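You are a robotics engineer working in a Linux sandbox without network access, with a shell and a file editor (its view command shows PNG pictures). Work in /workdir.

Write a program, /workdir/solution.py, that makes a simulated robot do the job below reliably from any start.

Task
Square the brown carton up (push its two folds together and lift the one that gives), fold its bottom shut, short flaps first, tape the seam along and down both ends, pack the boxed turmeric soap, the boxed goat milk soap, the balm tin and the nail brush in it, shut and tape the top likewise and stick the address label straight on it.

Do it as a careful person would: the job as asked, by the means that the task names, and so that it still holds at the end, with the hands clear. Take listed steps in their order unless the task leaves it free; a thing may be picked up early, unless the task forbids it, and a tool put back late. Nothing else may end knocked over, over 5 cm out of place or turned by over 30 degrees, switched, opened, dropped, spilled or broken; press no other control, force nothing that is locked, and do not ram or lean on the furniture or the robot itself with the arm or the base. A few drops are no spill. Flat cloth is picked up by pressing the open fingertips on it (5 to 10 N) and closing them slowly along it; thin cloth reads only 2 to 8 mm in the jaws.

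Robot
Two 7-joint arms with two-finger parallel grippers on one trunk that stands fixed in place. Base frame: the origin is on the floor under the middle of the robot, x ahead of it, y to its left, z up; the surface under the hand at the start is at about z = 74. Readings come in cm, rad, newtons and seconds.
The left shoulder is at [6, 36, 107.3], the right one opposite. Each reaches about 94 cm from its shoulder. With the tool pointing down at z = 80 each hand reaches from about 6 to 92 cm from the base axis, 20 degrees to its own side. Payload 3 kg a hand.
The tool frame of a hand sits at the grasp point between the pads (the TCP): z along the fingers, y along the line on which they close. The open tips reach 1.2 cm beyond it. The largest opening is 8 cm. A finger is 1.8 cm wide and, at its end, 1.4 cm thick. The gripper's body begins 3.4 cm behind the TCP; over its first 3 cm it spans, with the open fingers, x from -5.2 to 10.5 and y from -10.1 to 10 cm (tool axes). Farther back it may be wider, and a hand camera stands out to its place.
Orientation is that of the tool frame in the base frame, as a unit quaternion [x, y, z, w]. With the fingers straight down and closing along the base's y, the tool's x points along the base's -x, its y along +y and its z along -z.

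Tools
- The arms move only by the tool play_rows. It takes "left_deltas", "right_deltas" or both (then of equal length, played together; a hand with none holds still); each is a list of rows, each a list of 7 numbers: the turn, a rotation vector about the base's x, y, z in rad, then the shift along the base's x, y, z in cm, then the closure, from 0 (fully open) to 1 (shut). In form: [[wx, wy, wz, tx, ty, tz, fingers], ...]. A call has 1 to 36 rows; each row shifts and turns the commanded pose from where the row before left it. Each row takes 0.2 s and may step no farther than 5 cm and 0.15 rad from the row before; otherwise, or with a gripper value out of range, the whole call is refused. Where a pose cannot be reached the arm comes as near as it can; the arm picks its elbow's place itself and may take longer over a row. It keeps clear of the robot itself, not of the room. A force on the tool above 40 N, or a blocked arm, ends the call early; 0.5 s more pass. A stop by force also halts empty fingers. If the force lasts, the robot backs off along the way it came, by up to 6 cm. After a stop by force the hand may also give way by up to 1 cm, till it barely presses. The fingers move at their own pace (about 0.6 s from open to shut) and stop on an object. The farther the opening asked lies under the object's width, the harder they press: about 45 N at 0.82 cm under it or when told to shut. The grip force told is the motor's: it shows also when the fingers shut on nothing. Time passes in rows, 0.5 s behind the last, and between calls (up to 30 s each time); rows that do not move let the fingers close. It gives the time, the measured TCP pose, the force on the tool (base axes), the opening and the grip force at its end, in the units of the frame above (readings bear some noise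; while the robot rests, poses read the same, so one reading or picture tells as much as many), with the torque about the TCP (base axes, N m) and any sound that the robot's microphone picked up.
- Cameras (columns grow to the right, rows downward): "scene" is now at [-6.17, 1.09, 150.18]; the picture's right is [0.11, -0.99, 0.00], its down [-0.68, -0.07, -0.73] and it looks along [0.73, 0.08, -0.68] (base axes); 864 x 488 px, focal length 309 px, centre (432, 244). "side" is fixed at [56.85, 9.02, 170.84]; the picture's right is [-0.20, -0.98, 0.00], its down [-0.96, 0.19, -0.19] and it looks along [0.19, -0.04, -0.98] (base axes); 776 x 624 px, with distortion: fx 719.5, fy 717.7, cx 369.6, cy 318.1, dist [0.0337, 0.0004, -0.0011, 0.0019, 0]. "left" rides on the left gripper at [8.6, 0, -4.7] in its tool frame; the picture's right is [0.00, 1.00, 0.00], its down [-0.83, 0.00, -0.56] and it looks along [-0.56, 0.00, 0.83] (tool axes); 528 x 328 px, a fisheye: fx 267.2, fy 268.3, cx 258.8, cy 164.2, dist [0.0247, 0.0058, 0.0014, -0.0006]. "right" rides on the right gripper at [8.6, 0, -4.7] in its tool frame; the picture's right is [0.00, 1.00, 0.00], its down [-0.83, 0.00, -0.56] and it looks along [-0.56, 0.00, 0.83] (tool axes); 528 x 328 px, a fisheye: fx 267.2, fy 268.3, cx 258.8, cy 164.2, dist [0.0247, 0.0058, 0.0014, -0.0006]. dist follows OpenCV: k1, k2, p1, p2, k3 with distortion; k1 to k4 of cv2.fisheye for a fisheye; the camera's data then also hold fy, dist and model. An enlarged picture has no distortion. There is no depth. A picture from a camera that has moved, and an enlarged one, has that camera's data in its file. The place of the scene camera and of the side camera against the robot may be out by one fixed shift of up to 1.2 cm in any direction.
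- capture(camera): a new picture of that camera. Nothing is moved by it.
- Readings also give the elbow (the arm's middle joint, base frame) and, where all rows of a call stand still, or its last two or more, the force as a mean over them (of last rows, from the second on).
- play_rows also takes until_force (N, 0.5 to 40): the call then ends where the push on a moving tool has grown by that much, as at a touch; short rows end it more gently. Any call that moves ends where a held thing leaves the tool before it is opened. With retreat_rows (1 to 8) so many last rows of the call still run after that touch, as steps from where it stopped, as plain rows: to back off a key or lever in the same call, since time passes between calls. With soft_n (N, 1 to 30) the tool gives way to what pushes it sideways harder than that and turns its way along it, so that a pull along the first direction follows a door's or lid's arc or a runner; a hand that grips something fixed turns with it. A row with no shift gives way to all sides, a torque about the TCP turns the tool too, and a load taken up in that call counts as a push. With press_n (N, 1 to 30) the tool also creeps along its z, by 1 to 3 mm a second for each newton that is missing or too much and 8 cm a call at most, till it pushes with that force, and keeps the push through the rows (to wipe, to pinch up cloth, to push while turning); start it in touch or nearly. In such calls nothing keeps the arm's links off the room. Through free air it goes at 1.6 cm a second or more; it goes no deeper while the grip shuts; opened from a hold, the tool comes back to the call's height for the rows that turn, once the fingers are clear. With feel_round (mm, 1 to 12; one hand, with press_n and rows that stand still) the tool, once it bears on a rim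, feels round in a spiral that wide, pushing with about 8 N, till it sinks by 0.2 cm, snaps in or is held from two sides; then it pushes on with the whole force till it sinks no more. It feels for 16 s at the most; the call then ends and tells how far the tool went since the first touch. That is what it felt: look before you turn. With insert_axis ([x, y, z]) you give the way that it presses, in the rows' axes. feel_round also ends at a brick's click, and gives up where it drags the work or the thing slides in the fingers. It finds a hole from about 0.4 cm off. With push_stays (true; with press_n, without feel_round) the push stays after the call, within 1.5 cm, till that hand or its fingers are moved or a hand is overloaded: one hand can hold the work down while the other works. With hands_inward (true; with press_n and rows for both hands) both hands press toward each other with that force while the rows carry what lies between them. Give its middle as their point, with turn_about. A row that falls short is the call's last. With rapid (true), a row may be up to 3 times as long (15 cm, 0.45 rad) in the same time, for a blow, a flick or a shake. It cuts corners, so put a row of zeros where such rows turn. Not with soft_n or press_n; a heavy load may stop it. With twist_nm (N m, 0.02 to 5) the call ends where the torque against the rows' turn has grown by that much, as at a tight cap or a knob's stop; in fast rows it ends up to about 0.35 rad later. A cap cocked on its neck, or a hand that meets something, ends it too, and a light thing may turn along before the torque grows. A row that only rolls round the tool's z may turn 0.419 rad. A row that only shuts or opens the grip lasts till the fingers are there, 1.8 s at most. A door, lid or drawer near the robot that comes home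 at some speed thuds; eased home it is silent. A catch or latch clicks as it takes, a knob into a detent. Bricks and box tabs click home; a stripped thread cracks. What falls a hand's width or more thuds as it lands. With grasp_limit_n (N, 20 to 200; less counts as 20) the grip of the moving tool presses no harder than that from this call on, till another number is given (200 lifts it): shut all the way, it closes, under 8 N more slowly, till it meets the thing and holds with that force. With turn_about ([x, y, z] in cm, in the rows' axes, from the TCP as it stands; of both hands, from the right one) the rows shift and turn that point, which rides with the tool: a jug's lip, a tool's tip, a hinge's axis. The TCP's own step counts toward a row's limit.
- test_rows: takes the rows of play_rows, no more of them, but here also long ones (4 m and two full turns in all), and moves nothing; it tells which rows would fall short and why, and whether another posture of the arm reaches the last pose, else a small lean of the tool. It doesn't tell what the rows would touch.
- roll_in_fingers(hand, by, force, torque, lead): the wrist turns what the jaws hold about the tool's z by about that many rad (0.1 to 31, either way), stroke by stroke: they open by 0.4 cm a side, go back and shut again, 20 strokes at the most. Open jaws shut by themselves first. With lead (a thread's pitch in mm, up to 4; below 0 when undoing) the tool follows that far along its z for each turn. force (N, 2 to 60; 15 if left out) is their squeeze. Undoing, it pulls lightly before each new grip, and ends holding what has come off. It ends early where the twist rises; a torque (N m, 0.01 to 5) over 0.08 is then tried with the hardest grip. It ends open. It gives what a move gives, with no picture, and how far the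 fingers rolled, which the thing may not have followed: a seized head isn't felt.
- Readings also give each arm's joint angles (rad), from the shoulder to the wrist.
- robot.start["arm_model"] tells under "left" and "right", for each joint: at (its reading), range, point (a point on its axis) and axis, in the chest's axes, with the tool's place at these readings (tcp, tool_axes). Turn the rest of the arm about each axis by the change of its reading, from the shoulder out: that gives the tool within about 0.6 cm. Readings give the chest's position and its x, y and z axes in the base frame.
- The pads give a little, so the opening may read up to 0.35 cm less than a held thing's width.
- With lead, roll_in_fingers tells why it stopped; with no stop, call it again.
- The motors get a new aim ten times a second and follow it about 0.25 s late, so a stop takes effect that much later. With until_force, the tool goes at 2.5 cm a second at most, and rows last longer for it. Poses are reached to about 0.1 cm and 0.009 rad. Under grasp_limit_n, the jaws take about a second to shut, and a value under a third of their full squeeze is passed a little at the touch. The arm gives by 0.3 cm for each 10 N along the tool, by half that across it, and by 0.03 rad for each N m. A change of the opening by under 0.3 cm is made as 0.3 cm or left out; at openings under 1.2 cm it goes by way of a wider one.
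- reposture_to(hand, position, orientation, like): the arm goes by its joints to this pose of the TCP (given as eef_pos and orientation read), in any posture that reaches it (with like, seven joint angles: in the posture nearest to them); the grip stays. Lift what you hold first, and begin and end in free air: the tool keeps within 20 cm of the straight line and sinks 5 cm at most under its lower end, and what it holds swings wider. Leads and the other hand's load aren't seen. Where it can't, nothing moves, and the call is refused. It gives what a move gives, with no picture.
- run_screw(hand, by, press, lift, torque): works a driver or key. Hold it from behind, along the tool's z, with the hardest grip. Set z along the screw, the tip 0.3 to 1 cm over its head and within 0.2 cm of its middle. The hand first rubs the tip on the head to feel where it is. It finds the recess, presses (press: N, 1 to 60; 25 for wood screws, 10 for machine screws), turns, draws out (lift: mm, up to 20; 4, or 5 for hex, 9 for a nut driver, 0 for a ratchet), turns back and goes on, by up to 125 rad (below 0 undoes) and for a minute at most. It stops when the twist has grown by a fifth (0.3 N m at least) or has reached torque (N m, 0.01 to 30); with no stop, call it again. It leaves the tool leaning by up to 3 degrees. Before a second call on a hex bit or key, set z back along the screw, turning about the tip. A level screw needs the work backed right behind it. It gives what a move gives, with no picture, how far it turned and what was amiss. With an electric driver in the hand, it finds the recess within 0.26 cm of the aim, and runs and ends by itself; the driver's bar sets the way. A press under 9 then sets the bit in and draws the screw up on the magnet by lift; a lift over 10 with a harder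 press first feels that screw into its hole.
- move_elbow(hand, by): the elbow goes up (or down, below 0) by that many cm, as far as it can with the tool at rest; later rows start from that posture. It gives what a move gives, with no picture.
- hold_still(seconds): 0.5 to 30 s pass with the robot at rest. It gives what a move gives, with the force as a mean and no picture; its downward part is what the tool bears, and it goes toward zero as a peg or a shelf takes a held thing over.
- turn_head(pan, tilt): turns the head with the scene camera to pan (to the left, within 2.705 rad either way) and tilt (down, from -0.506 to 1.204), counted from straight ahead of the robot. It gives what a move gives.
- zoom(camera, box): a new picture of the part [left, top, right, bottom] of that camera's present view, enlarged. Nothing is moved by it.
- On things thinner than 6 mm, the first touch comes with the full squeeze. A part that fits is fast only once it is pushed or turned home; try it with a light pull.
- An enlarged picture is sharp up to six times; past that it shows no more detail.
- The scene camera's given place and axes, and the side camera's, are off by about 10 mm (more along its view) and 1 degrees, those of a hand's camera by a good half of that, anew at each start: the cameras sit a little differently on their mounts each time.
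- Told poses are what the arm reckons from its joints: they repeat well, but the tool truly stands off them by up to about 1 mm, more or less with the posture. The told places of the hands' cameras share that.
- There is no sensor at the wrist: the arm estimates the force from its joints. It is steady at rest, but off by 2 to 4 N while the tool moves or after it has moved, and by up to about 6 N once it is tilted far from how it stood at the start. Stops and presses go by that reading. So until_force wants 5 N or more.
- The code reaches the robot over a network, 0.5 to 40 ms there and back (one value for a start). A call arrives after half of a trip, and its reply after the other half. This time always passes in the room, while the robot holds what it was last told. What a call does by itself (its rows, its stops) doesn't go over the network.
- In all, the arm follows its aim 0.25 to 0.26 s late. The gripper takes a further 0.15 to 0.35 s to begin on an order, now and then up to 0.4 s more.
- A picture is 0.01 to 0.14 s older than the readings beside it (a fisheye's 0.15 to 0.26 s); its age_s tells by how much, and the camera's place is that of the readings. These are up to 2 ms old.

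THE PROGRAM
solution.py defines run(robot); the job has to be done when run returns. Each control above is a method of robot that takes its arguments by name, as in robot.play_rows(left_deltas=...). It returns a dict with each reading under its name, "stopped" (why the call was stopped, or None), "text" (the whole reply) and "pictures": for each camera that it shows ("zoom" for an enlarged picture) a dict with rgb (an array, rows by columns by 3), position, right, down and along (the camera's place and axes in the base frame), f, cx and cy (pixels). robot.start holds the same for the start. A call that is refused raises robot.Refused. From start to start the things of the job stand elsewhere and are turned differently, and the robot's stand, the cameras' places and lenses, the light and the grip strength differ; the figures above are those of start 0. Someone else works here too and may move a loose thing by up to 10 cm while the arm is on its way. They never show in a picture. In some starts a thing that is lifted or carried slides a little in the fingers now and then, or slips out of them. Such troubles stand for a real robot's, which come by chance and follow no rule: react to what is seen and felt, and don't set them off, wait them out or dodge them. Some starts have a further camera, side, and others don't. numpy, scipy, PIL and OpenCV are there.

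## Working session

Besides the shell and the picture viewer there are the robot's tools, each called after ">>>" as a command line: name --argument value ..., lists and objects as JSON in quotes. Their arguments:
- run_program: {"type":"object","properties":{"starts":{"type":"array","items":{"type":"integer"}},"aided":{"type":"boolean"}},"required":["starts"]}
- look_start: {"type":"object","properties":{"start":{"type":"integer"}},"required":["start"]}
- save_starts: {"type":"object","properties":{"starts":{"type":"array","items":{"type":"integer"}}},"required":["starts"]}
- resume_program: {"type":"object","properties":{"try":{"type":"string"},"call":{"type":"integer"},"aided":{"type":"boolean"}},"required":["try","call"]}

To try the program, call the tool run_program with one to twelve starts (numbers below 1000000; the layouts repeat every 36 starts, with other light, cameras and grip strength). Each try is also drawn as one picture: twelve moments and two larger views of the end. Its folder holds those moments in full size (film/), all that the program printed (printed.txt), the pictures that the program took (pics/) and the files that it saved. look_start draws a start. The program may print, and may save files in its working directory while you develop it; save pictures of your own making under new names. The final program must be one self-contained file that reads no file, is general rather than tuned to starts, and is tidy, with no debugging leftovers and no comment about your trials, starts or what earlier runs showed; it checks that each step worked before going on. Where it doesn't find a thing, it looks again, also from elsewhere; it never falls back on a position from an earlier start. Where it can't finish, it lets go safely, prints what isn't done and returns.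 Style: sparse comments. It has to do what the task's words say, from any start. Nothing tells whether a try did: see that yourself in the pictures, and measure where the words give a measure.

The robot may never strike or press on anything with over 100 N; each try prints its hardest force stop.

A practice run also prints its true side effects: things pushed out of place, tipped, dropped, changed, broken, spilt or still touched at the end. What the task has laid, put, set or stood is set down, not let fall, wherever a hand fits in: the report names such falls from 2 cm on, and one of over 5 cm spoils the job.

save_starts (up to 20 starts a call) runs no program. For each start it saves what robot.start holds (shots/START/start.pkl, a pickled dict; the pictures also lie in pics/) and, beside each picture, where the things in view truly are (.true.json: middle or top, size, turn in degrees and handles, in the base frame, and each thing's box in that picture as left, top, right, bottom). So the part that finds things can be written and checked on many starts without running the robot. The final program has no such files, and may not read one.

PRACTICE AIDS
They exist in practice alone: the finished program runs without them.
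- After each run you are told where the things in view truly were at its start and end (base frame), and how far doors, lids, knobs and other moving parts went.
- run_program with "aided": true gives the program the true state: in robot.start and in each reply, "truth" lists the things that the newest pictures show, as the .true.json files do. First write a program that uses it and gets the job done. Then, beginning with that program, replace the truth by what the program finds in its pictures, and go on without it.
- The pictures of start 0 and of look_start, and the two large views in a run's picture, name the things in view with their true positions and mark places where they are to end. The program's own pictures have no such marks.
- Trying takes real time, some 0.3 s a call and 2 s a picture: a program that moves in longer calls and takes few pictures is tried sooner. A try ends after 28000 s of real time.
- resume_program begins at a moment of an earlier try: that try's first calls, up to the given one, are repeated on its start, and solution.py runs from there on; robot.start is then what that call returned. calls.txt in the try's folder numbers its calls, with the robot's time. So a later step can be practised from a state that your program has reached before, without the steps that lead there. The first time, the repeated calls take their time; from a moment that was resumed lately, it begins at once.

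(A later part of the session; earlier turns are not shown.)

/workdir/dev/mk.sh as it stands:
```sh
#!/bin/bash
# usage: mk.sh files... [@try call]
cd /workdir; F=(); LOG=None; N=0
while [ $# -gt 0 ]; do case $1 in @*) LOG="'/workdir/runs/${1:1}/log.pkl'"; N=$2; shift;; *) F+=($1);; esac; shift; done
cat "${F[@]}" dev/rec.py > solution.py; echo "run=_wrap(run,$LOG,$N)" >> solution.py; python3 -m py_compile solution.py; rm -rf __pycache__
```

```bash
cd /workdir && cat src/f_job.py; ls dev; cat dev/b.sh dev/g.sh dev/sum.sh
```

```text
    # ---- picking things up

    def lift(self, h, pose, width, squeeze):
        """Grips the thing under the hand and raises it a little; lets go again if it doesn't come along."""
        arms, (p, R, closure) = self.arms, pose
        if arms.go(**{h: [(p + 4 * Z, R), (p,)]}, speed=1, until_force=12):
            self.taken[h] = pose
            arms.grip(h, 1, grasp_limit_n=squeeze)
            if arms.holds(h, width):
                arms.go(**{h: (p + 4 * Z,)}, speed=0.6)
                if arms.holds(h, width):
                    return True
                if arms.opening(h) > 0.5:
                    arms.go(**{h: (p,)}, speed=0.6, until_force=8)
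            arms.release(h, closure)
            del self.taken[h]
        return False

    def put_back(self, h):
        arms, (p, R, closure) = self.arms, self.taken[h]
        if arms.opening(h) > 0.5:
            arms.go(**{h: [(at_height(p, 99), R), (p + 10 * Z,)]}, speed=2.5)
            arms.go(**{h: (p + 3 * Z,)}, speed=1.5)
            arms.go(**{h: (p + 0.05 * Z,)}, speed=0.5, until_force=10)
        arms.release(h, closure)
        del self.taken[h]
        arms.rise(TABLE + 22, h)

    # ---- taping

    def take_gun(self):
        arms = self.arms
        for _ in range(5):
            gun = self.search_with('right', 'tape gun', at_height(self.mats['right'], 77), 170, locate_gun)
            arms.go(right=(at_height(gun, 84.4), tilted(-heading(gun[2])), 0.2))
            seen, share = fit(gun_solids, gun, (1, 1, 5), arms.look('right'), 'red', FINE)
            if share > 0.5 and np.linalg.norm(seen[:2] - gun[:2]) < 1:
                if self.lift('right', (at_height(seen, 77.4), tilted(-heading(seen[2])), 0.2), HANDLE, 200):
                    return
            arms.rise(TABLE + 18, 'right')
        raise Failed('the tape gun cannot be taken')

    def fetch_gun(self):
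        """Brings the gun upright beside the carton and sees how it sits in the fingers."""
        arms = self.arms
        for _ in range(4):
            self.slip = np.zeros(3)
            self.take_gun()
            p, R = self.gun_at(15, 7, 90)
            arms.go(right=[(vec(64, -36, 102),), (p - 16 * self.box.v, R)], speed=2.5)
            self.find_box(hands=('left',))
            p, R = arms.measured('right')
            arms.go(viewing(p + 4 * Z, unit(self.box.v - self.box.u), -40, 26))
            self.slip, share = locate_held_gun(arms.look('left'), p, R)
            if arms.holds('right', HANDLE) and share > 0.5 and (np.abs(self.slip) < (1.2, 0.8, 9)).all():
                return
            self.put_back('right')
        raise Failed('the tape gun does not stay in the fingers')

    def gun_at(self, along, up, slope):
        """The right hand's pose with the gun's roller there and its handle raised by slope."""
        box = self.box
        nose, face = box.u * cos(slope) - Z * sin(slope), box.u * sin(slope) + Z * cos(slope)
        return allowing_for(self.slip, box.top(along, 0, up) - 18.3 * nose + 3.45 * face, frame(box.v, -nose))

    def meet_wall(self, side, start, up, slope):
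        """Feels with the roller for the far (1) or near (-1) wall; gives where it bears on it."""
        arms, twists = self.arms, []
        for along in np.arange(start, start - 2.6, -0.25):
            arms.go(right=self.gun_at(side * along, up, slope), speed=0.3)
            twists.append(-side * arms.torque('right') @ self.box.v)
            if twists[-1] - min(twists) > 0.4:
                return side * along
        raise Failed('the tape gun does not meet the wall')

    def roll(self, path, up, idle):
        """Rolls along the seam and keeps the push near 10 N; gives the height that it has come to."""
        for along, slope in path:
            self.arms.go(right=self.gun_at(along, up, slope), speed=0.7)
            if not HANDLE - 0.45 < self.arms.opening('right') < HANDLE + 0.12:
                raise Failed('the tape gun catches on the carton')
            up += np.clip(0.02 * (self.arms.force('right')[2] - idle - 10), -0.2, 0.3)
        return up

    def lay_strip(self):
        """Rolls up the far wall, along the seam and down the near wall, while the left hand holds the flaps."""
        arms, box, gun = self.arms, self.box, self.gun_at

        def astride(up):
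            R = rot(box.v, -35) @ tilted(-box.u)
            return box.top(-3, 0, up) - R @ vec(0.9, 0, TIP), R, 0

        def aside(along, across, up):
            R = frame(-box.v * cos(55) - Z * sin(55), box.v * sin(55) - Z * cos(55))
            return box.top(along, across, up) - R @ vec(0.9, 0, TIP), R, 0.5

        arms.go(astride(8))
        arms.go(astride(-1.2), speed=0.6)
        arms.go(right=[gun(15.5, 5, 90), gun(15, -4.2, 94)], speed=1.5)
        idle = arms.force('right')[2]
        far = self.meet_wall(1, 13.7, -4.2, 94) - 0.45
        arms.go(right=[gun(far, -4.2, 94), gun(far, -0.9, 94)], speed=0.4)
        corner = ((0.5, -0.2, 94), (0.5, 0.8, 93), (-0.5, 1.3, 90), (-1.5, 1.3, 86))
        arms.go(right=[gun(far + ahead, up, slope) for ahead, up, slope in corner], speed=0.4)
        for up in np.arange(1, -0.2, -0.15):
            arms.go(right=gun(far - 1.5, up, 86), speed=0.3)
            if arms.force('right')[2] - idle > 6:
                break
        up = self.roll(((9, 86), (7.8, 86), (6.5, 86)), up, idle)
        arms.go(astride(2), speed=0.7)
        arms.go([(astride(4)[0] + 6 * box.v - box.u,), aside(-2, 11, 4), aside(0, 5.8, 1.5)])
        arms.go(aside(0, 5.8, -0.8), speed=0.5)
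        up = self.roll(((5.5, 86), (2, 82), (-2, 76), (-6, 68), (-9.5, 61)), up, idle) - 0.75
        corner = ((-10.8, 0.8, 62), (-11.9, 1, 58), (-12.8, 0.3, 45), (-13.3, -1, 28))
        arms.go(right=[gun(along, up + height, slope) for along, height, slope in corner], speed=0.6, turn=0.08)
        near = self.meet_wall(-1, 13, -1, 28)
        arms.go(right=[gun(near + 0.15, -1, 28), gun(near + 0.15, -5.6, 28)], speed=0.5)
        arms.heard.clear()
        for slope in (42, 47, 51, 54, 57, 60):
            arms.go(right=gun(near + 0.15, -5.6, slope), speed=0.5, turn=0.06)
            if 'snap' in arms.heard:
                break
        arms.go(right=gun(-16, -5, slope), speed=0.6)
        p, R = gun(-16, -2, slope)
        arms.go([aside(0, 7, 3), aside(-3, 16, 10)], (p - 14 * box.v + 5 * box.u, R), speed=2)
        arms.go(right=(vec(60, -38, 100), tilted(-X)), speed=2.5)

    def tape(self):
        arms = self.arms
        self.fetch_gun()
        self.lay_strip()
        self.put_back('right')
        box = self.box
        arms.go(viewing(box.top(-11, 0, -3), -box.u, -25, 24), viewing(box.top(11.3, 0, -3), rot(Z, -50) @ box.u, -12, 19))
        near, far = arms.look(*HANDS)
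        box.short_flaps[:] = 90
        box = self.find_box((None, None, 90, 90))
        down = np.linspace(1, 3.6, 7)
        if min(box.long_flaps) < 65 or not taped([near, far, *self.views], box, np.arange(-10, 11), 0):
            raise Failed('the seam is not taped shut')
        if not (taped([near], box, -11.3, down) and taped([far], box, 11.3, down)):
            raise Failed('the tape does not reach down both ends')
        box.long_flaps[:] = 90

    # ---- packing

    def find_good(self, name):
        """Also renews the places of the goods that stand round it."""
        def locate(*where):
            found = {other: locate_good(other, *where) for other in GOODS if other not in self.packed}
            self.goods.update({other: x for other, (x, share) in found.items() if share > SEEN})
            return found[name]
        return self.search_with('left', name, at_height(self.mats['left'], MAT + 2), 200, locate)

    def grasp(self, name, x, tilt):
        """The way of taking one of the goods that keeps the hand farthest from the things round it."""
        good, box = GOODS[name], self.box
        obstacles = [(self.feeder, 12, 11.8, FEEDER), (box.x, 25, 29, box.height + 10), (vec(60, 72, 0), 80, 40, 200)]
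        obstacles += [(other, 8.4, 5.6, MAT + 2.9) for key, other in self.goods.items() if key not in {name} | self.packed]
        p = at_height(x, x[3] + good.height - good.depth)
        yaws = range(0, 300, 15) if name == 'balm tin' else [yaw for yaw in x[2] + np.arange(-180, 361, 180) if -10 < yaw < 300]
        options = [(p, rot(heading(yaw), lean) @ tilted(heading(yaw), tilt), 1 - min(good.width + 2.2, 8) / 8)
                   for yaw in yaws for lean in (0, 10, -10, 18, -18)]
        scores = [min(clearance(pose, obstacles), 1.5) - 0.04 * abs(np.degrees(np.arcsin(pose[1][2, 1]))) for pose in options]
        return options[np.argmax(scores)]

    def take_good(self, name, tilt):
        arms, good = self.arms, GOODS[name]
        for _ in range(5):
            x = self.find_good(name)
            p, R, closure = self.grasp(name, x, tilt)
            arms.go([(p + 14 * Z, R, closure), (p + 7 * Z,)])
            seen, share = fit(good.solids, x, (0.6, 0.6, 5, 0.2), arms.look('left'), good.tone, FINE)
            if share > 0.4 and np.linalg.norm(seen[:2] - x[:2]) < 1 and self.lift('left', (p, R, closure), good.width, 20):
                return
            arms.rise(TABLE + 20, 'left')
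        raise Failed(f'the {name} cannot be taken')

    def stow(self, name, across, base, tilt):
        """Sets the held thing down in the carton; False if it has slipped or doesn't get down there."""
        arms, good = self.arms, GOODS[name]
        arms.rise(95.5, 'left')
        arms.go((at_height(self.box.top(0, across), 95.5), tilted(np.sign(across) * self.box.v, tilt)))
        x, share = locate_standing(arms.look(*HANDS), [self.box.x], UPRIGHT)
        if share > SEEN:
            self.box = Carton(x, UPRIGHT)
        if not arms.holds('left', good.width):
            return False
        p = at_height(self.box.top(0, across), base + good.height - good.depth)
        arms.go((at_height(p, 89), tilted(np.sign(across) * self.box.v, tilt)), speed=2)
        arms.go((p,), speed=1, until_force=8)
        if arms.pose['left'][0][2] > p[2] + 1.5:
            arms.rise(98, 'left')
            return False
        if 'soap' in name:
            arms.go((arms.pose['left'][0] - 1.2 * self.box.v,), speed=0.4)
        arms.release('left', self.taken.pop('left')[2])
        self.packed.add(name)
        arms.go([(arms.pose['left'][0] + 4 * Z,), (at_height(p, 98),)], speed=1.5)
        return True

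    def pack(self):
        """Stacks the soaps and the brush against the right wall and stands the tin beside them."""
        arms = self.arms
        arms.go(PARKED['left'], viewing(self.box.top(), -self.box.v, -20, 38))
        arms.raise_elbow()
        label = self.find_label()
        self.feeder = label[:3] + np.r_[2.6 * heading(label[2])[:2], 0]
        for name, across, base, tilt in PACKING:
            for _ in range(4):
                if name not in self.packed:
                    self.take_good(name, tilt)
                    if not self.stow(name, across, base, tilt):
                        self.put_back('left')
            if name not in self.packed:
                raise Failed(f'the {name} does not go in')
        arms.grip('left', 0, grasp_limit_n=200)
        self.find_box()

    # ---- labelling

    def find_label(self):
        middle = vec(self.mats['left'][0] + 18, self.mats['left'][1] - 7, FEEDER)
        return self.search_with('left', 'label', middle, 180, locate_label)

    @staticmethod
    def pinching(tip, ahead, slope, closure=1):
        """A hand's pose for holding a sheet by its faces, the fingers pointing ahead and down by slope."""
        R = frame(ahead * cos(slope) - Z * sin(slope), np.cross(ahead, Z))
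        return tip - TIP * R[:, 2], R, closure

    def take_label(self):
        """Peels the label off its feeder, brings it over the carton and sees how it sits in the fingers."""
        arms = self.arms
        for _ in range(3):
            arms.go(right=PARKED['right'])
            x = self.find_label()

            def peeling(ahead, up, closure=1):
                return self.pinching(at_height(x, FEEDER + up) + (ahead - LABEL[0] / 2) * heading(x[2]), heading(x[2]), 44, closure)

            arms.go([peeling(-4, 8, 0.6), peeling(-2, 0.2, 0.6)])
            arms.go(peeling(1.55, 0.2, 0.6), speed=0.7)
            arms.go([peeling(1.55, 0.2, 0.8)] * 3 + [peeling(1.9, 1.3, 0.8)], speed=0.4)
            arms.go(peeling(2, 1.7))
            arms.grip('left', 1)
            arms.go([peeling(*point) for point in ((2.7, 4), (3, 7), (2, 10), (-4, 14))], speed=0.8)
            box = self.find_box(hands=('right',))
            watching = viewing(box.top(2.6, ASIDE, 11), rot(Z, -55) @ box.u, -20, 25)
            arms.go(self.pinching(box.top(-1, ASIDE, 14), box.u, 40), watching[:2] + (1,), speed=2)
            self.slip, share = locate_held_label(arms.look('right'), *arms.measured('left'))
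            if share > 0.5:
                return
        raise Failed('the label does not come off its feeder')

    def stick_label(self):
        """Lays the label on the left half of the top; the right hand pins its end while the left lets go."""
        self.take_label()
        arms, box = self.arms, self.box

        def laying(along, up, slope):
            return allowing_for(self.slip, *self.pinching(box.top(along, ASIDE, up), box.u, slope)[:2])

        def pressing(along, up, lean=1, across=ASIDE):
            R = frame(lean * (0.5 * box.v - 0.2 * box.u) - Z, box.u)
            return box.top(along, across, up + 0.7) - TIP * R[:, 2], R, 1

        arms.go(right=(box.top(8, -14, 14), tilted(box.u)))
        arms.go([laying(*point) for point in ((-1, 8, 45), (-1.5, 6.5, 45), (-3, 4, 47), (-3.6, 2.05, 47))], speed=0.6)
        arms.go(right=[pressing(8, 8, across=-4), pressing(4.2, 3)])
        arms.go(right=pressing(4.2, -0.7), speed=0.5)
        p, R, _ = arms.pose['left']
        apart = R[:, 1] * np.sign(R[2, 1])
        arms.go([(p + apart / 2, R, 0.87), (p + apart, R, 0.75)], speed=0.3)
        arms.go((p + apart - 5 * box.u + 0.5 * Z,), speed=0.4)
        arms.go((p + 8 * (Z + box.v - box.u),))
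        arms.go(PARKED['left'], pressing(4.2, 2))
        for along in (2, 0, -2.2, -4.4):
            arms.go(right=[pressing(along, 2, 0), pressing(along, 0.5, 0)], speed=1)
            arms.go(right=[pressing(along, -1.1, 0)] * 3 + [pressing(along, 2, 0)], speed=0.5)
        arms.rise(box.height + 20)

    def check_label(self):
        box = self.find_box()
        x, share = locate_label(self.views, box.top(0, ASIDE), 4, box.top()[2])
        if share < 0.5 or abs(wrap(x[2] - box.x[2], 180)) > 6:
            raise Failed('the label is not seen lying straight on the top')


def run(robot):
    job = Job(robot)
    steps = [('survey the table', job.survey),
             ('open the folds', job.open_folds),
             ('square the carton up', job.square),
             ('stand it on end', job.stand_up),
             ("fold the bottom's short flaps", job.fold_short_flaps),
             ("fold the bottom's long flaps", job.fold_long_flaps),
             ('tape the bottom', job.tape),
             ('turn the carton over', job.turn_over),
             ('spread the top flaps', job.spread_flaps),
             ('pack the goods', job.pack),
             ("fold the top's short flaps", job.fold_short_flaps),
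             ("fold the top's long flaps", job.fold_long_flaps),
             ('tape the top', job.tape),
             ('stick the label on', job.stick_label),
             ('check the label', job.check_label)]
    for i, (_, step) in enumerate(steps):
        try:
            job.attempt(step)
        except Failed as trouble:
            print(f'Stopped: {trouble}. Not done: {"; ".join(name for name, _ in steps[i:])}.')
            return
    print('The carton is packed, taped and labelled.')
b.sh
cam.py
dbg.py
e.py
e2.py
e3.py
e4.py
e5.py
e_i.py
e_sq.py
elb.py
ends.py
g.sh
i.py
kin.py
lf.txt
lib0.py
mk.sh
off.py
p1.py
rec.py
s.png
sheet.py
st.py
stop.py
sum.sh
summ.py
summ.txt
t.py
t2.py
unf.py
#!/bin/bash
cd /workdir; dev/mk.sh src/*.py dev/dbg.py "$@"
#!/bin/bash
# g.sh RUN A B [WIDTH]
awk -F'[][]' -v a=$2 -v b=$3 '($2>=a && $2<=b)' /workdir/runs/$1/dbg.txt | sed -e 's/  */ /g; s/\[ /[/g; s/ go / /; s/ t[0-9.]* / /' | cut -c1-${4:-150}
#!/bin/bash
# sum.sh RUNPREFIX : one-line state and mishaps per try
for d in /workdir/runs/$1*; do echo "== $(basename $d): $(grep DONE $d/dbg.txt | tail -1) | $(tail -1 $d/printed.txt | cut -c1-90)"; grep -E "MISHAP|False|leant|thud|left the" $d/dbg.txt | sed -e 's/  */ /g; s/ go / /; s/(the readings.*//' | cut -c1-${2:-210} | head -${3:-8}; done
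```

```bash
cd /workdir && dev/g.sh 072_start40 262 320 170; ls runs/072_start40 | head -20
```

```text
[263] turn_over:978 l [69.68 7.41 86.15] F[-1 2 0] w3.6 e37 r [62.71 -14.95 85.82] F[-2 -5 0] w3.6
[264] turn_over:978 l [69.4 6.29 83.84] F[-1 1 0] w3.6 e37 r [63.19 -13.91 83.58] F[-2 -4 0] w3.6
[265] turn_over:979 l [69.09 5.09 83.77] F[1 7 0] w3.6 e36 r [63.57 -12.62 83.48] F[-4 -8 2] w3.6
[266] turn_over:985 l [65.8 6.02 86.47] F[2 6 -2] w3.62 e35 r [60.24 -11.67 86.29] F[-3 -7 1] w3.62
[267] turn_over:987 l [66.04 7.21 85.07] F[-2 0 0] w3.6 e35 r [59.74 -12.95 84.76] F[-1 -2 2] w3.6
[268] turn_over:978 l [66.38 7.07 85.1 ] F[-2 0 -1] w3.6 e36 r [60.1 -13.1 84.84] F[-2 -5 1] w3.6
[269] turn_over:978 l [66.69 6.98 85.21] F[-1 1 -1] w3.6 e38 r [60.48 -13.13 84.91] F[-3 -3 -1] w3.6
[270] turn_over:978 l [66.99 6.86 85.17] F[-2 0 -1] w3.6 e38 r [60.7 -13.21 84.89] F[-3 -4 1] w3.6
[271] turn_over:979 l [66.66 5.66 85.15] F[0 7 1] w3.6 e38 r [61.2 -12.03 84.96] F[-3 -9 4] w3.65
[272] turn_over:985 l [68.78 4.97 82.36] F[1 6 -1] w3.6 e34 r [63.26 -12.71 82.05] F[-4 -9 0] w3.6
[273] turn_over:987 l [68.41 5.24 82.47] F[2 3 -2] w3.62 e34 r [63.23 -12.72 80.72] F[-3 -6 1] w3.6 >> the left wrist leant on something, up to 51 N hardest press of base
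[273] MISHAP a hand met something in its way ['turn_over:987', 'go:355', 'play2:1335'] stopped in row 5 (left hand): the arm was blocked (hand on something outside); the 
[274] let_go:648 l [68.44 5.3 82.45] F[0 2 -2] w3.62 e34 >> hardest press of base, trunk or arm so far: 51 N
[275] let_go:649 l [70.16 9.86 83.18] F[-2 2 -1] w3.6 e36 >> hardest press of base, trunk or arm so far: 51 N
[276] let_go:650 l [70.15 9.86 97.14] F[0 1 -2] w3.6 e37 >> hardest press of base, trunk or arm so far: 51 N
[277] let_go:650 l [70.16 9.86 108.42] F[-1 1 0] w3.6 e37 >> hardest press of base, trunk or arm so far: 51 N
[278] let_go:648 r [63.25 -12.64 80.74] F[-2 -2 1] w3.6 >> hardest press of base, trunk or arm so far: 51 N
[279] let_go:649 r [62.15 -17.42 81.42] F[-2 -3 0] w3.6 >> hardest press of base, trunk or arm so far: 51 N
[280] let_go:650 r [62.13 -17.43 108.41] F[-2 -3 0] w3.6 >> hardest press of base, trunk or arm so far: 51 N
[281] find_box:687 l [69.95 9.26 108.19] F[0 1 0] w0.0 e36 r [62.26 -16.83 108.28] F[-1 -3 0] w0.0 >> hardest press of base, trunk or arm so far: 51 N
[282] find_box:687 l [69.73 8.48 108.05] F[0 0 0] w0.0 e35 r [62.41 -15.95 108.25] F[-2 -3 2] w0.0 >> hardest press of base, trunk or arm so far: 51 N
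[283] find_box:687 l [69.5 7.73 107.91] F[0 -1 -2] w0.0 e34 r [62.61 -15.14 107.97] F[0 -1 0] w0.0 >> hardest press of base, trunk or arm so far: 51 N
[284] find_box:687 l [69.23 6.83 107.8 ] F[0 0 -1] w0.0 e33 r [62.7 -14.19 107.85] F[-3 -1 1] w0.0 >> hardest press of base, trunk or arm so far: 51 N
[285] find_box:687 l [68.88 5.84 107.53] F[0 1 1] w0.0 e31 r [62.91 -13.14 107.59] F[-1 -4 0] w0.0 >> hardest press of base, trunk or arm so far: 51 N
[286] find_box:687 l [68.48 4.73 107.36] F[1 1 2] w0.0 e29 r [63.19 -12.01 107.36] F[0 -2 0] w0.0 >> hardest press of base, trunk or arm so far: 51 N
[289] SEE find_box:687 standing [66.48 -3.27 -16.88 88.94 83.02 87.58 87.54 86.86] 0.69 | TRUE mid [66.25 -3.3 79. ] front [68.5, 4.1, 79.0] yaw -17.0 tilt 90 th 89.3 kB9
[291] turn_over:975 l [69.3 6.83 104.11] F[0 0 0] w3.6 e32 r [62.83 -13.96 104.09] F[-1 0 -1] w3.6 >> hardest press of base, trunk or arm so far: 51 N
[292] turn_over:975 l [69.98 8.65 101.23] F[-1 -2 0] w3.6 e35 r [62.54 -15.63 101.31] F[-2 -2 0] w3.6 >> hardest press of base, trunk or arm so far: 51 N
[293] turn_over:975 l [70.5 10.27 98.77] F[0 0 -1] w3.6 e37 r [62.32 -17.03 98.9 ] F[-2 -2 0] w3.6 >> hardest press of base, trunk or arm so far: 51 N
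[294] turn_over:975 l [71.14 11.54 96.67] F[-2 0 0] w3.6 e39 r [62.13 -18.26 96.77] F[-1 -4 0] w3.6 >> hardest press of base, trunk or arm so far: 51 N
[295] turn_over:975 l [71.36 12.28 95.55] F[-2 0 1] w3.6 e40 r [61.99 -18.95 95.56] F[-2 -4 1] w3.6 >> hardest press of base, trunk or arm so far: 51 N
[297] turn_over:978 l [69.94 6.61 83.66] F[-1 1 -1] w3.6 e35 r [63.94 -13.49 83.69] F[-1 -3 2] w3.6 >> hardest press of base, trunk or arm so far: 51 N
[298] turn_over:979 l [69.61 5.44 83.67] F[-1 7 1] w3.6 e34 r [64.4 -12.3 83.7] F[-3 -8 1] w3.6 >> hardest press of base, trunk or arm so far: 51 N
[299] turn_over:985 l [65.48 6. 86.44] F[1 8 1] w3.6 e33 r [60.32 -11.76 86.49] F[-4 -8 0] w3.6 >> hardest press of base, trunk or arm so far: 51 N
[300] turn_over:987 l [65.9 7.25 84.97] F[-2 0 -1] w3.6 e34 r [59.76 -13.01 84.98] F[-1 -2 0] w3.6 >> hardest press of base, trunk or arm so far: 51 N
[301] turn_over:978 l [66.32 7.14 84.98] F[-1 2 0] w3.6 e34 r [60.23 -13.13 85.09] F[-3 -4 1] w3.6 >> hardest press of base, trunk or arm so far: 51 N
[302] turn_over:978 l [66.7 6.96 85.14] F[-2 1 0] w3.6 e36 r [60.64 -13.21 85.13] F[-2 -3 0] w3.6 >> hardest press of base, trunk or arm so far: 51 N
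[303] turn_over:978 l [66.91 6.92 85.11] F[-1 2 -1] w3.6 e35 r [60.81 -13.29 85.12] F[-2 -2 1] w3.6 >> hardest press of base, trunk or arm so far: 51 N
[304] turn_over:979 l [66.55 5.76 85.1 ] F[1 6 0] w3.6 e35 r [61.21 -12.01 85.14] F[-6 -9 5] w3.57 >> hardest press of base, trunk or arm so far: 51 N
[305] turn_over:985 l [68.59 4.97 82.36] F[0 6 -1] w3.6 e33 r [63.34 -12.78 82.37] F[-4 -8 0] w3.6 >> hardest press of base, trunk or arm so far: 51 N
[306] turn_over:987 l [69.01 6.19 80.87] F[-2 0 0] w3.6 e33 r [62.77 -14.03 80.89] F[-2 -3 0] w3.6 >> hardest press of base, trunk or arm so far: 51 N
[307] turn_over:988 l [71.21 12.78 96.27] F[-2 0 0] w3.6 e34 r [61.06 -20.81 96.36] F[-1 -3 1] w3.6 >> hardest press of base, trunk or arm so far: 51 N
[308] turn_over:988 l [71.88 14.73 101.52] F[0 0 -2] w3.6 e33 r [60.5 -22.77 101.6 ] F[0 -4 1] w3.6 >> hardest press of base, trunk or arm so far: 51 N
[309] find_box:687 l [71.24 12.53 101.81] F[0 -1 0] w0.0 e32 r [61.29 -20.62 101.82] F[-2 -3 0] w0.0 >> hardest press of base, trunk or arm so far: 51 N
[310] find_box:687 l [70.46 10.06 102.14] F[0 0 -1] w0.0 e31 r [62.03 -18.04 102.23] F[-2 0 2] w0.0 >> hardest press of base, trunk or arm so far: 51 N
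[311] find_box:687 l [69.59 7.19 102.57] F[1 0 1] w0.0 e29 r [62.89 -15.23 102.66] F[0 -1 0] w0.0 >> hardest press of base, trunk or arm so far: 51 N
[312] find_box:687 l [68.81 4.65 102.91] F[0 1 1] w0.0 e27 r [63.68 -12.7 102.96] F[-1 -3 0] w0.0 >> hardest press of base, trunk or arm so far: 51 N
[315] SEE find_box:687 standing [66.26 -3.77 -16.93 89.99 0.32 -0.26 -1.53 -2.13] 0.71 | TRUE mid [66.1 -3.9 86.4] front [68.4, 3.5, 86.4] yaw 163.0 tilt 90 th 89.3 kB90 
[315] DONE turn_over 489.5
[316] circle_round:872 l [54.36 0. 94.38] F[0 0 2] w7.97 e28 r [77.92 -7.65 95.79] F[-2 -2 -1] w8.0 >> hardest press of base, trunk or arm so far: 51 N
[317] spread_flaps:938 l [54.1 0.02 91.04] F[-3 5 28] w8.0 e27 r [78.21 -7.72 92.49] F[-6 -3 23] w8.0 >> hardest press of base, trunk or arm so far: 51 N
[318] spread_flaps:939 l [52.47 0.52 90.95] F[1 0 3] w7.97 e27 r [80.07 -8.04 92.34] F[-2 -2 3] w8.0 >> hardest press of base, trunk or arm so far: 51 N stopped in row 6 
[318] MISHAP a hand met something in its way ['spread_flaps:939', 'go:355', 'play2:1335'] stopped in row 6 (right hand): the force on the tool passed its limit at 40 N (t
[319] let_go:648 l [52.47 0.52 90.97] F[1 0 5] w8.0 e27 >> hardest press of base, trunk or arm so far: 51 N
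[320] let_go:649 l [50.63 1.08 95.57] F[2 0 1] w7.97 e29 >> hardest press of base, trunk or arm so far: 51 N
calls.txt
dbg.txt
film
film.png
log.pkl
pics
printed.txt
solution.py
```

```bash
cd /workdir && cat dev/dbg.py dev/rec.py dev/mk.sh dev/ends.py dev/off.py dev/unf.py; python3 dev/ends.py 072
```

```text
import sys as _sys
np.set_printoptions(precision=2, suppress=True, linewidth=220)
_D=open('dbg.txt','w'); _T={}
def dbg(*a):
    r=_REC[0]; _print(f'[{r._k if r else 0}]',*a,file=_D,flush=True)
def _where():
    f=_sys._getframe(2); o=[]
    while f and len(o)<1:
        if 'self' in f.f_locals and isinstance(f.f_locals['self'],Job) and f.f_code.co_name not in ('search','search_with','<lambda>'): o.append(f'{f.f_code.co_name}:{f.f_lineno}')
        f=f.f_back
    return ' '.join(o)
def _carton():
    T={k[13:]:t for k,t in _T.items() if 'carton' in k}; s=''
    P={k:np.array(T[k]['centre']) for k in ('','back wall','left wall','right wall') if k in T}
    for a,b in (('left wall','right wall'),('','back wall')):
        if a in P and b in P: s+=f'mid {(P[a]+P[b])/2} '; break
    if '' in T: s+=f"front {T['']['centre']} yaw {T['']['yaw']} tilt {T[''].get('tilt')} "
    elif 'inside' in T: s+=f"in {T['inside']['top']} yaw {T['inside']['yaw']} "
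    w=[T[k]['now'] if k!='back wall' else 180-T[k]['now'] for k in ('left wall','right wall','back wall') if k in T]
    return s+(f'th {w[0]:.1f} ' if w else '')+' '.join(f"{k[0] if k[:2]!='ba' else 'k'}{k.split()[1][0].upper()}{t['now']:.0f}" for k,t in sorted(T.items()) if 'flap' in k)
def _true(key):
    if key=='carton': return _carton()
    return ' '.join(f"{t.get('centre')} yaw {t.get('yaw')} tilt {t.get('tilt')} {t.get('handles','')}" for k,t in _T.items() if key in k)
def _hook():
    look,play=Arms.look,Arms.play
    def look2(self,*h):
        n=len(_SEEN); v=look(self,*h); _T.clear()
        for r in _SEEN[n:]: _T.update({t['name']:t for t in r})
        return v
    def play2(self,steps,options):
        try: return play(self,steps,options)
        finally: note(self,steps)
    def note(self,steps):
        r=self.reply
        ex=[l for l in r['text'].split('\n') if not l.startswith(('t:','left_','right_','chest','head','left joints allow','right joints allow','stops so'))]
        dbg('  go',_where(),f"t{r['t']}",*[f"{h[0]} {np.array(r[h+'_eef_pos'])} F{np.round(r[h+'_force']).astype(int)} w{r[h+'_width']}"+(f" e{r['left_elbow'][1]:.0f}" if h=='left' else f" M{np.round(r['right_ft_torque'],1)}" if any(k in _where() for k in ('lay_','meet','roll','_gun')) else '') for h in HANDS if h in steps[0]],*(['>>']+ex if ex else []))
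    Arms.look,Arms.play=look2,play2
    for name,key in (('locate_lying','carton'),('locate_standing','carton'),('locate_gun','tape gun'),('locate_label','address'),('locate_good',None)):
        def mk(f,name,key):
            def g(*a,**k):
                x,q=f(*a,**k); dbg('SEE',_where(),name[7:],x,'%.2f'%q,'| TRUE',_true(key or a[0])); return x,q
            return g
        globals()[name]=mk(globals()[name],name,key)
_fit=fit
def fit(*a,**k):
    x,q=_fit(*a,**k)
    if isinstance(_sys._getframe(1).f_locals.get('self'),Job): dbg('FIT',(lambda:_where())(),x,'%.2f'%q)
    return x,q
def _more():
    def mk(name,key):
        f=globals()[name]
        def g(views,p,R):
            x,q=f(views,p,R); t=_T.get(key)
            dbg('SEE',name[7:],x,'%.2f'%q,*(['| TRUE',R.T@(np.array(t.get('handles',[t['centre']])[0])-p),R.T@(np.array(t['centre'])-p),t.get('yaw'),t.get('tilt')] if t else [])); return x,q
        globals()[name]=g
    mk('locate_held_gun','red tape gun'); mk('locate_held_label','address label')
    tp=taped
    def tp2(views,box,along,down):
        r=tp(views,box,along,down); dbg('TAPED',np.mean(along),r); return r
    globals()['taped']=tp2
    at,lg=Job.attempt,Job.let_go
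    def at2(self,step):
        at(self,step); dbg('DONE',step.__name__,self.arms.reply['t'])
    def lg2(self):
        import traceback; e=_sys.exc_info(); dbg('MISHAP',e[1],[f'{f.name}:{f.lineno}' for f in traceback.extract_tb(e[2])][1:4],self.arms.reply.get('stopped')); lg(self)
    Job.attempt,Job.let_go=at2,lg2
_more()
_SEEN=[]
_hook()
import pickle as _pk, os as _os
class _Rec:
    """dev only: logs replies; on a resume, replays the logged ones first"""
    def __init__(s,robot,log=None,n=0):
        s._r=robot; s.Refused=robot.Refused; s._old=[]; s._n=n; s._k=0; s._f=open('log.pkl','wb'); s.start=robot.start; s._warned=False
        if log:
            f=open(log,'rb')
            while True:
                try: s._old.append(_pk.load(f))
                except EOFError: break
            s.start=s._old.pop(0)
        _pk.dump(s.start,s._f)
    @property
    def replaying(s): return s._k<s._n
    def __getattr__(s,name):
        def call(**kw):
            if s._k<s._n:
                nm,okw,r=s._old.pop(0)
                assert nm==name,('replay differs',s._k+1,nm,name)
                if not s._warned and not _same(okw,kw): _print('!! replay args differ at call',s._k+1,name); s._warned=True
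            else:
                try: r=getattr(s._r,name)(**kw)
                except s.Refused as e: r=('refused',str(e))
            s._k+=1
            if name=='capture' and '_SEEN' in globals(): _SEEN.append(r.get('truth') or [])
            _pk.dump((name,kw,r),s._f); s._f.flush()
            if isinstance(r,tuple): raise s.Refused(r[1])
            return r
        return call
def _same(a,b):
    if set(a)!=set(b): return False
    for k in a:
        try:
            if np.shape(a[k])!=np.shape(b[k]) or not np.allclose(a[k],b[k],atol=2e-2): return False
        except TypeError:
            if a[k]!=b[k]: return False
    return True
_print=print
_REC=[None]
def print(*a,**k):
    r=_REC[0]
    if r is not None and r.replaying: return
    _print(f'[{r._k if r else 0}]',*a,**k,flush=True)
def _wrap(fn,log,n):
    def run(robot):
        _REC[0]=_Rec(robot,log,n); fn(_REC[0])
    return run
#!/bin/bash
# usage: mk.sh files... [@try call]
cd /workdir; F=(); LOG=None; N=0
while [ $# -gt 0 ]; do case $1 in @*) LOG="'/workdir/runs/${1:1}/log.pkl'"; N=$2; shift;; *) F+=($1);; esac; shift; done
cat "${F[@]}" dev/rec.py > solution.py; echo "run=_wrap(run,$LOG,$N)" >> solution.py; python3 -m py_compile solution.py; rm -rf __pycache__
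import sys,glob; sys.path.insert(0,'/workdir/dev')
from unf import *
def strip(b,views,k=7):
    s=np.arange(-21.5,21.5,1/k); out=[]
    for v,m in zip(views,(s<-11.3,np.abs(s)<=11.3,s>11.3)):
        P=surface(b,s[m][None],np.arange(8,-8,-1/k)[:,None]); uv=v.project(P).astype(np.float32)
        out.append(cv2.remap(v.rgb[:,:,::-1].astype(np.uint8),uv[...,0],uv[...,1],cv2.INTER_CUBIC))
    return np.hstack(out)
ims=[]
for d in sorted(glob.glob(f'/workdir/runs/{sys.argv[1]}*')):
    name=d.split('/')[-1]; V=views(name); A=sorted(V['left']+V['right'],key=lambda v:v.n)
    T=sorted({int(l[1:l.index(']')]) for l in open(d+'/dbg.txt') if 'DONE tape' in l}); row=[]
    for n in T[:2]:
        r=[v for v in V['right'] if v.n<=n]; l=[v for v in V['left'] if v.n<=n]
        k=max(i for i,v in enumerate(l) if v.reply['left_eef_pos'][0]<52); far=[v for v in r if v.n==l[k].n+1][0]
        row.append(strip(lastbox(name,n),(l[k],r[-1],far)))
    if len(T)>1:
        b=lastbox(name,9999); row.append(ortho(V['left'][-1],b.top(),b.x[2],(-21.5,21.5),(-7,9),7))
    row+=[np.zeros((112,301,3),np.uint8)]*(3-len(row))
    cv2.putText(row[0],name[9:],(3,14),0,.5,(0,255,255),1); ims+=row
show(ims,3,301)
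import sys,glob,time; sys.path.insert(0,'/workdir/dev')
import cam
for f in sorted(glob.glob('/workdir/src/[a-d]_*.py')): exec(compile(open(f).read(),f,'exec'))
np.set_printoptions(precision=2, suppress=True, linewidth=170)
def load(name):
    L=cam.logs(name); eyes={}; V={'left':[],'right':[]}; T={t['name']:t for t in L[0].get('truth',[])}
    last=L[0]
    for i,(nm,kw,r) in enumerate(L[1:],1):
        if isinstance(r,dict) and 'left_width' in r: last=r
        if nm=='capture' and kw['camera'] in V:
            h=kw['camera']; s=r['pictures'][h]
            if h not in eyes: eyes[h]=Eye(s)
            v=View(eyes[h],s,last[h+'_width']); v.n=i; v.h=h; v.reply=last; v.truth={t['name']:t for t in r.get('truth',[])}
            V[h].append(v)
            for k,t in v.truth.items(): T.setdefault(k,t)
    return V,eyes,T
def draw(v,solids=None,tone=None):
    im=v.rgb[:,:,::-1].astype(np.uint8).copy() if tone is None else cv2.cvtColor((v.tone(tone)*255).astype(np.uint8),cv2.COLOR_GRAY2BGR)
    im[~v.valid]=im[~v.valid]//2+np.array([90,0,0],np.uint8)
    if solids is not None:
        e,t,p,n=v.outline(solids)
        for q in p: cv2.circle(im,(int(round(q[0])),int(round(q[1]))),1,(255,0,255),-1)
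    cv2.putText(im,f'{v.n}{v.h[0]}',(3,16),0,.6,(0,255,255),2)
    return im
def show(ims,cols=3,w=520,out='/workdir/dev/s.png'):
    ims=[cv2.resize(i,(w,int(i.shape[0]*w/i.shape[1])),interpolation=cv2.INTER_AREA) for i in ims]
    H=max(i.shape[0] for i in ims); S=np.zeros(((len(ims)+cols-1)//cols*H,cols*w,3),np.uint8)
    for k,i in enumerate(ims): S[k//cols*H:k//cols*H+i.shape[0],k%cols*w:k%cols*w+w]=i
    cv2.imwrite(out,S)
SURVEY=sorted(x.split('/')[-1] for x in glob.glob('/workdir/runs/061_*'))
def calib(V,E):
    for h,size in (('left',(24,19)),('right',(33,19))):
        P,q=spot(V[h][:1],'green',rectangle(*size),[MAT],vec(70,32*SIDE[h]),14,gap=1.2)
        x,q2=fit(lambda x:[slab(x,*size,TABLE,MAT)],P,(2,2,8),V[h],'green',eye=E[h],reaches=(20,14,9,5,3,3))
        if q<.7 or q2<.7: print('calib',h,q,q2)
def ortho(v,o,yaw,rx,ry,k=25):
    a=np.arange(rx[0]*k,rx[1]*k)/k; b=np.arange(ry[1]*k,ry[0]*k,-1)/k
    P=o+a[None,:,None]*heading(yaw)+b[:,None,None]*heading(yaw+90)
    uv=v.project(P).astype(np.float32); im=cv2.remap(v.rgb[:,:,::-1].astype(np.uint8),uv[...,0],uv[...,1],cv2.INTER_CUBIC)
    st=2 if k>=12 else 5
    for i in range(int(np.ceil(rx[0]/st))*st,int(rx[1])+1,st):
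        x=int((i-rx[0])*k); cv2.line(im,(x,0),(x,8),(255,255,0),1); cv2.putText(im,str(i),(x-6,20),0,.38,(0,255,255),1)
    for i in range(int(np.ceil(ry[0]/st))*st,int(ry[1])+1,st):
        y=int((ry[1]-i)*k); cv2.line(im,(0,y),(8,y),(255,255,0),1); cv2.putText(im,str(i),(10,y+4),0,.38,(0,255,255),1)
    return im
import sys; sys.path.insert(0,'/workdir/dev')
from off import *
import re
def lastbox(name,n):
    x=None
    for l in open(f'/workdir/runs/{name}/dbg.txt'):
        m=re.match(r'\[(\d+)\] SEE find_box\S* standing \[(.*?)\]',l)
        if m and int(m[1])<=n: x=np.array(m[2].split(),float); z=l
    return Carton(x,BOTTOM_UP if ' 86.' in z.split('TRUE')[1][:40] else UPRIGHT)
def surface(b,s,w):
    s,w=np.broadcast_arrays(s,w); e=11.3
    return b.top()+np.clip(s,-e,e)[...,None]*b.u+w[...,None]*b.v-np.maximum(np.abs(s)-e,0)[...,None]*Z
def unfold(b,v,k=12):
    P=surface(b,np.arange(-21.5,21.5,1/k)[None],np.arange(7.5,-7.5,-1/k)[:,None])
    uv=v.project(P).astype(np.float32); im=cv2.remap(v.rgb[:,:,::-1].astype(np.uint8),uv[...,0],uv[...,1],cv2.INTER_CUBIC)
    for s in (-11.3,11.3,-16.3,16.3): cv2.line(im,(int((s+21.5)*k),0),(int((s+21.5)*k),14),(255,255,0),1)
    cv2.putText(im,f'{v.n}{v.h[0]}',(3,16),0,.5,(0,255,255),1)
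    return im
def views(name):
    V,E,T=load(name); calib({h:V[h][:7] for h in V},E); return V
if __name__=='__main__':
    ims=[]
    for name in sys.argv[1:]:
        V=views(name)
        for h in HANDS:
            v=V[h][-1]; b=lastbox(name,v.n); ims+=[draw(v),unfold(b,v)]
    show(ims,2,600)
```

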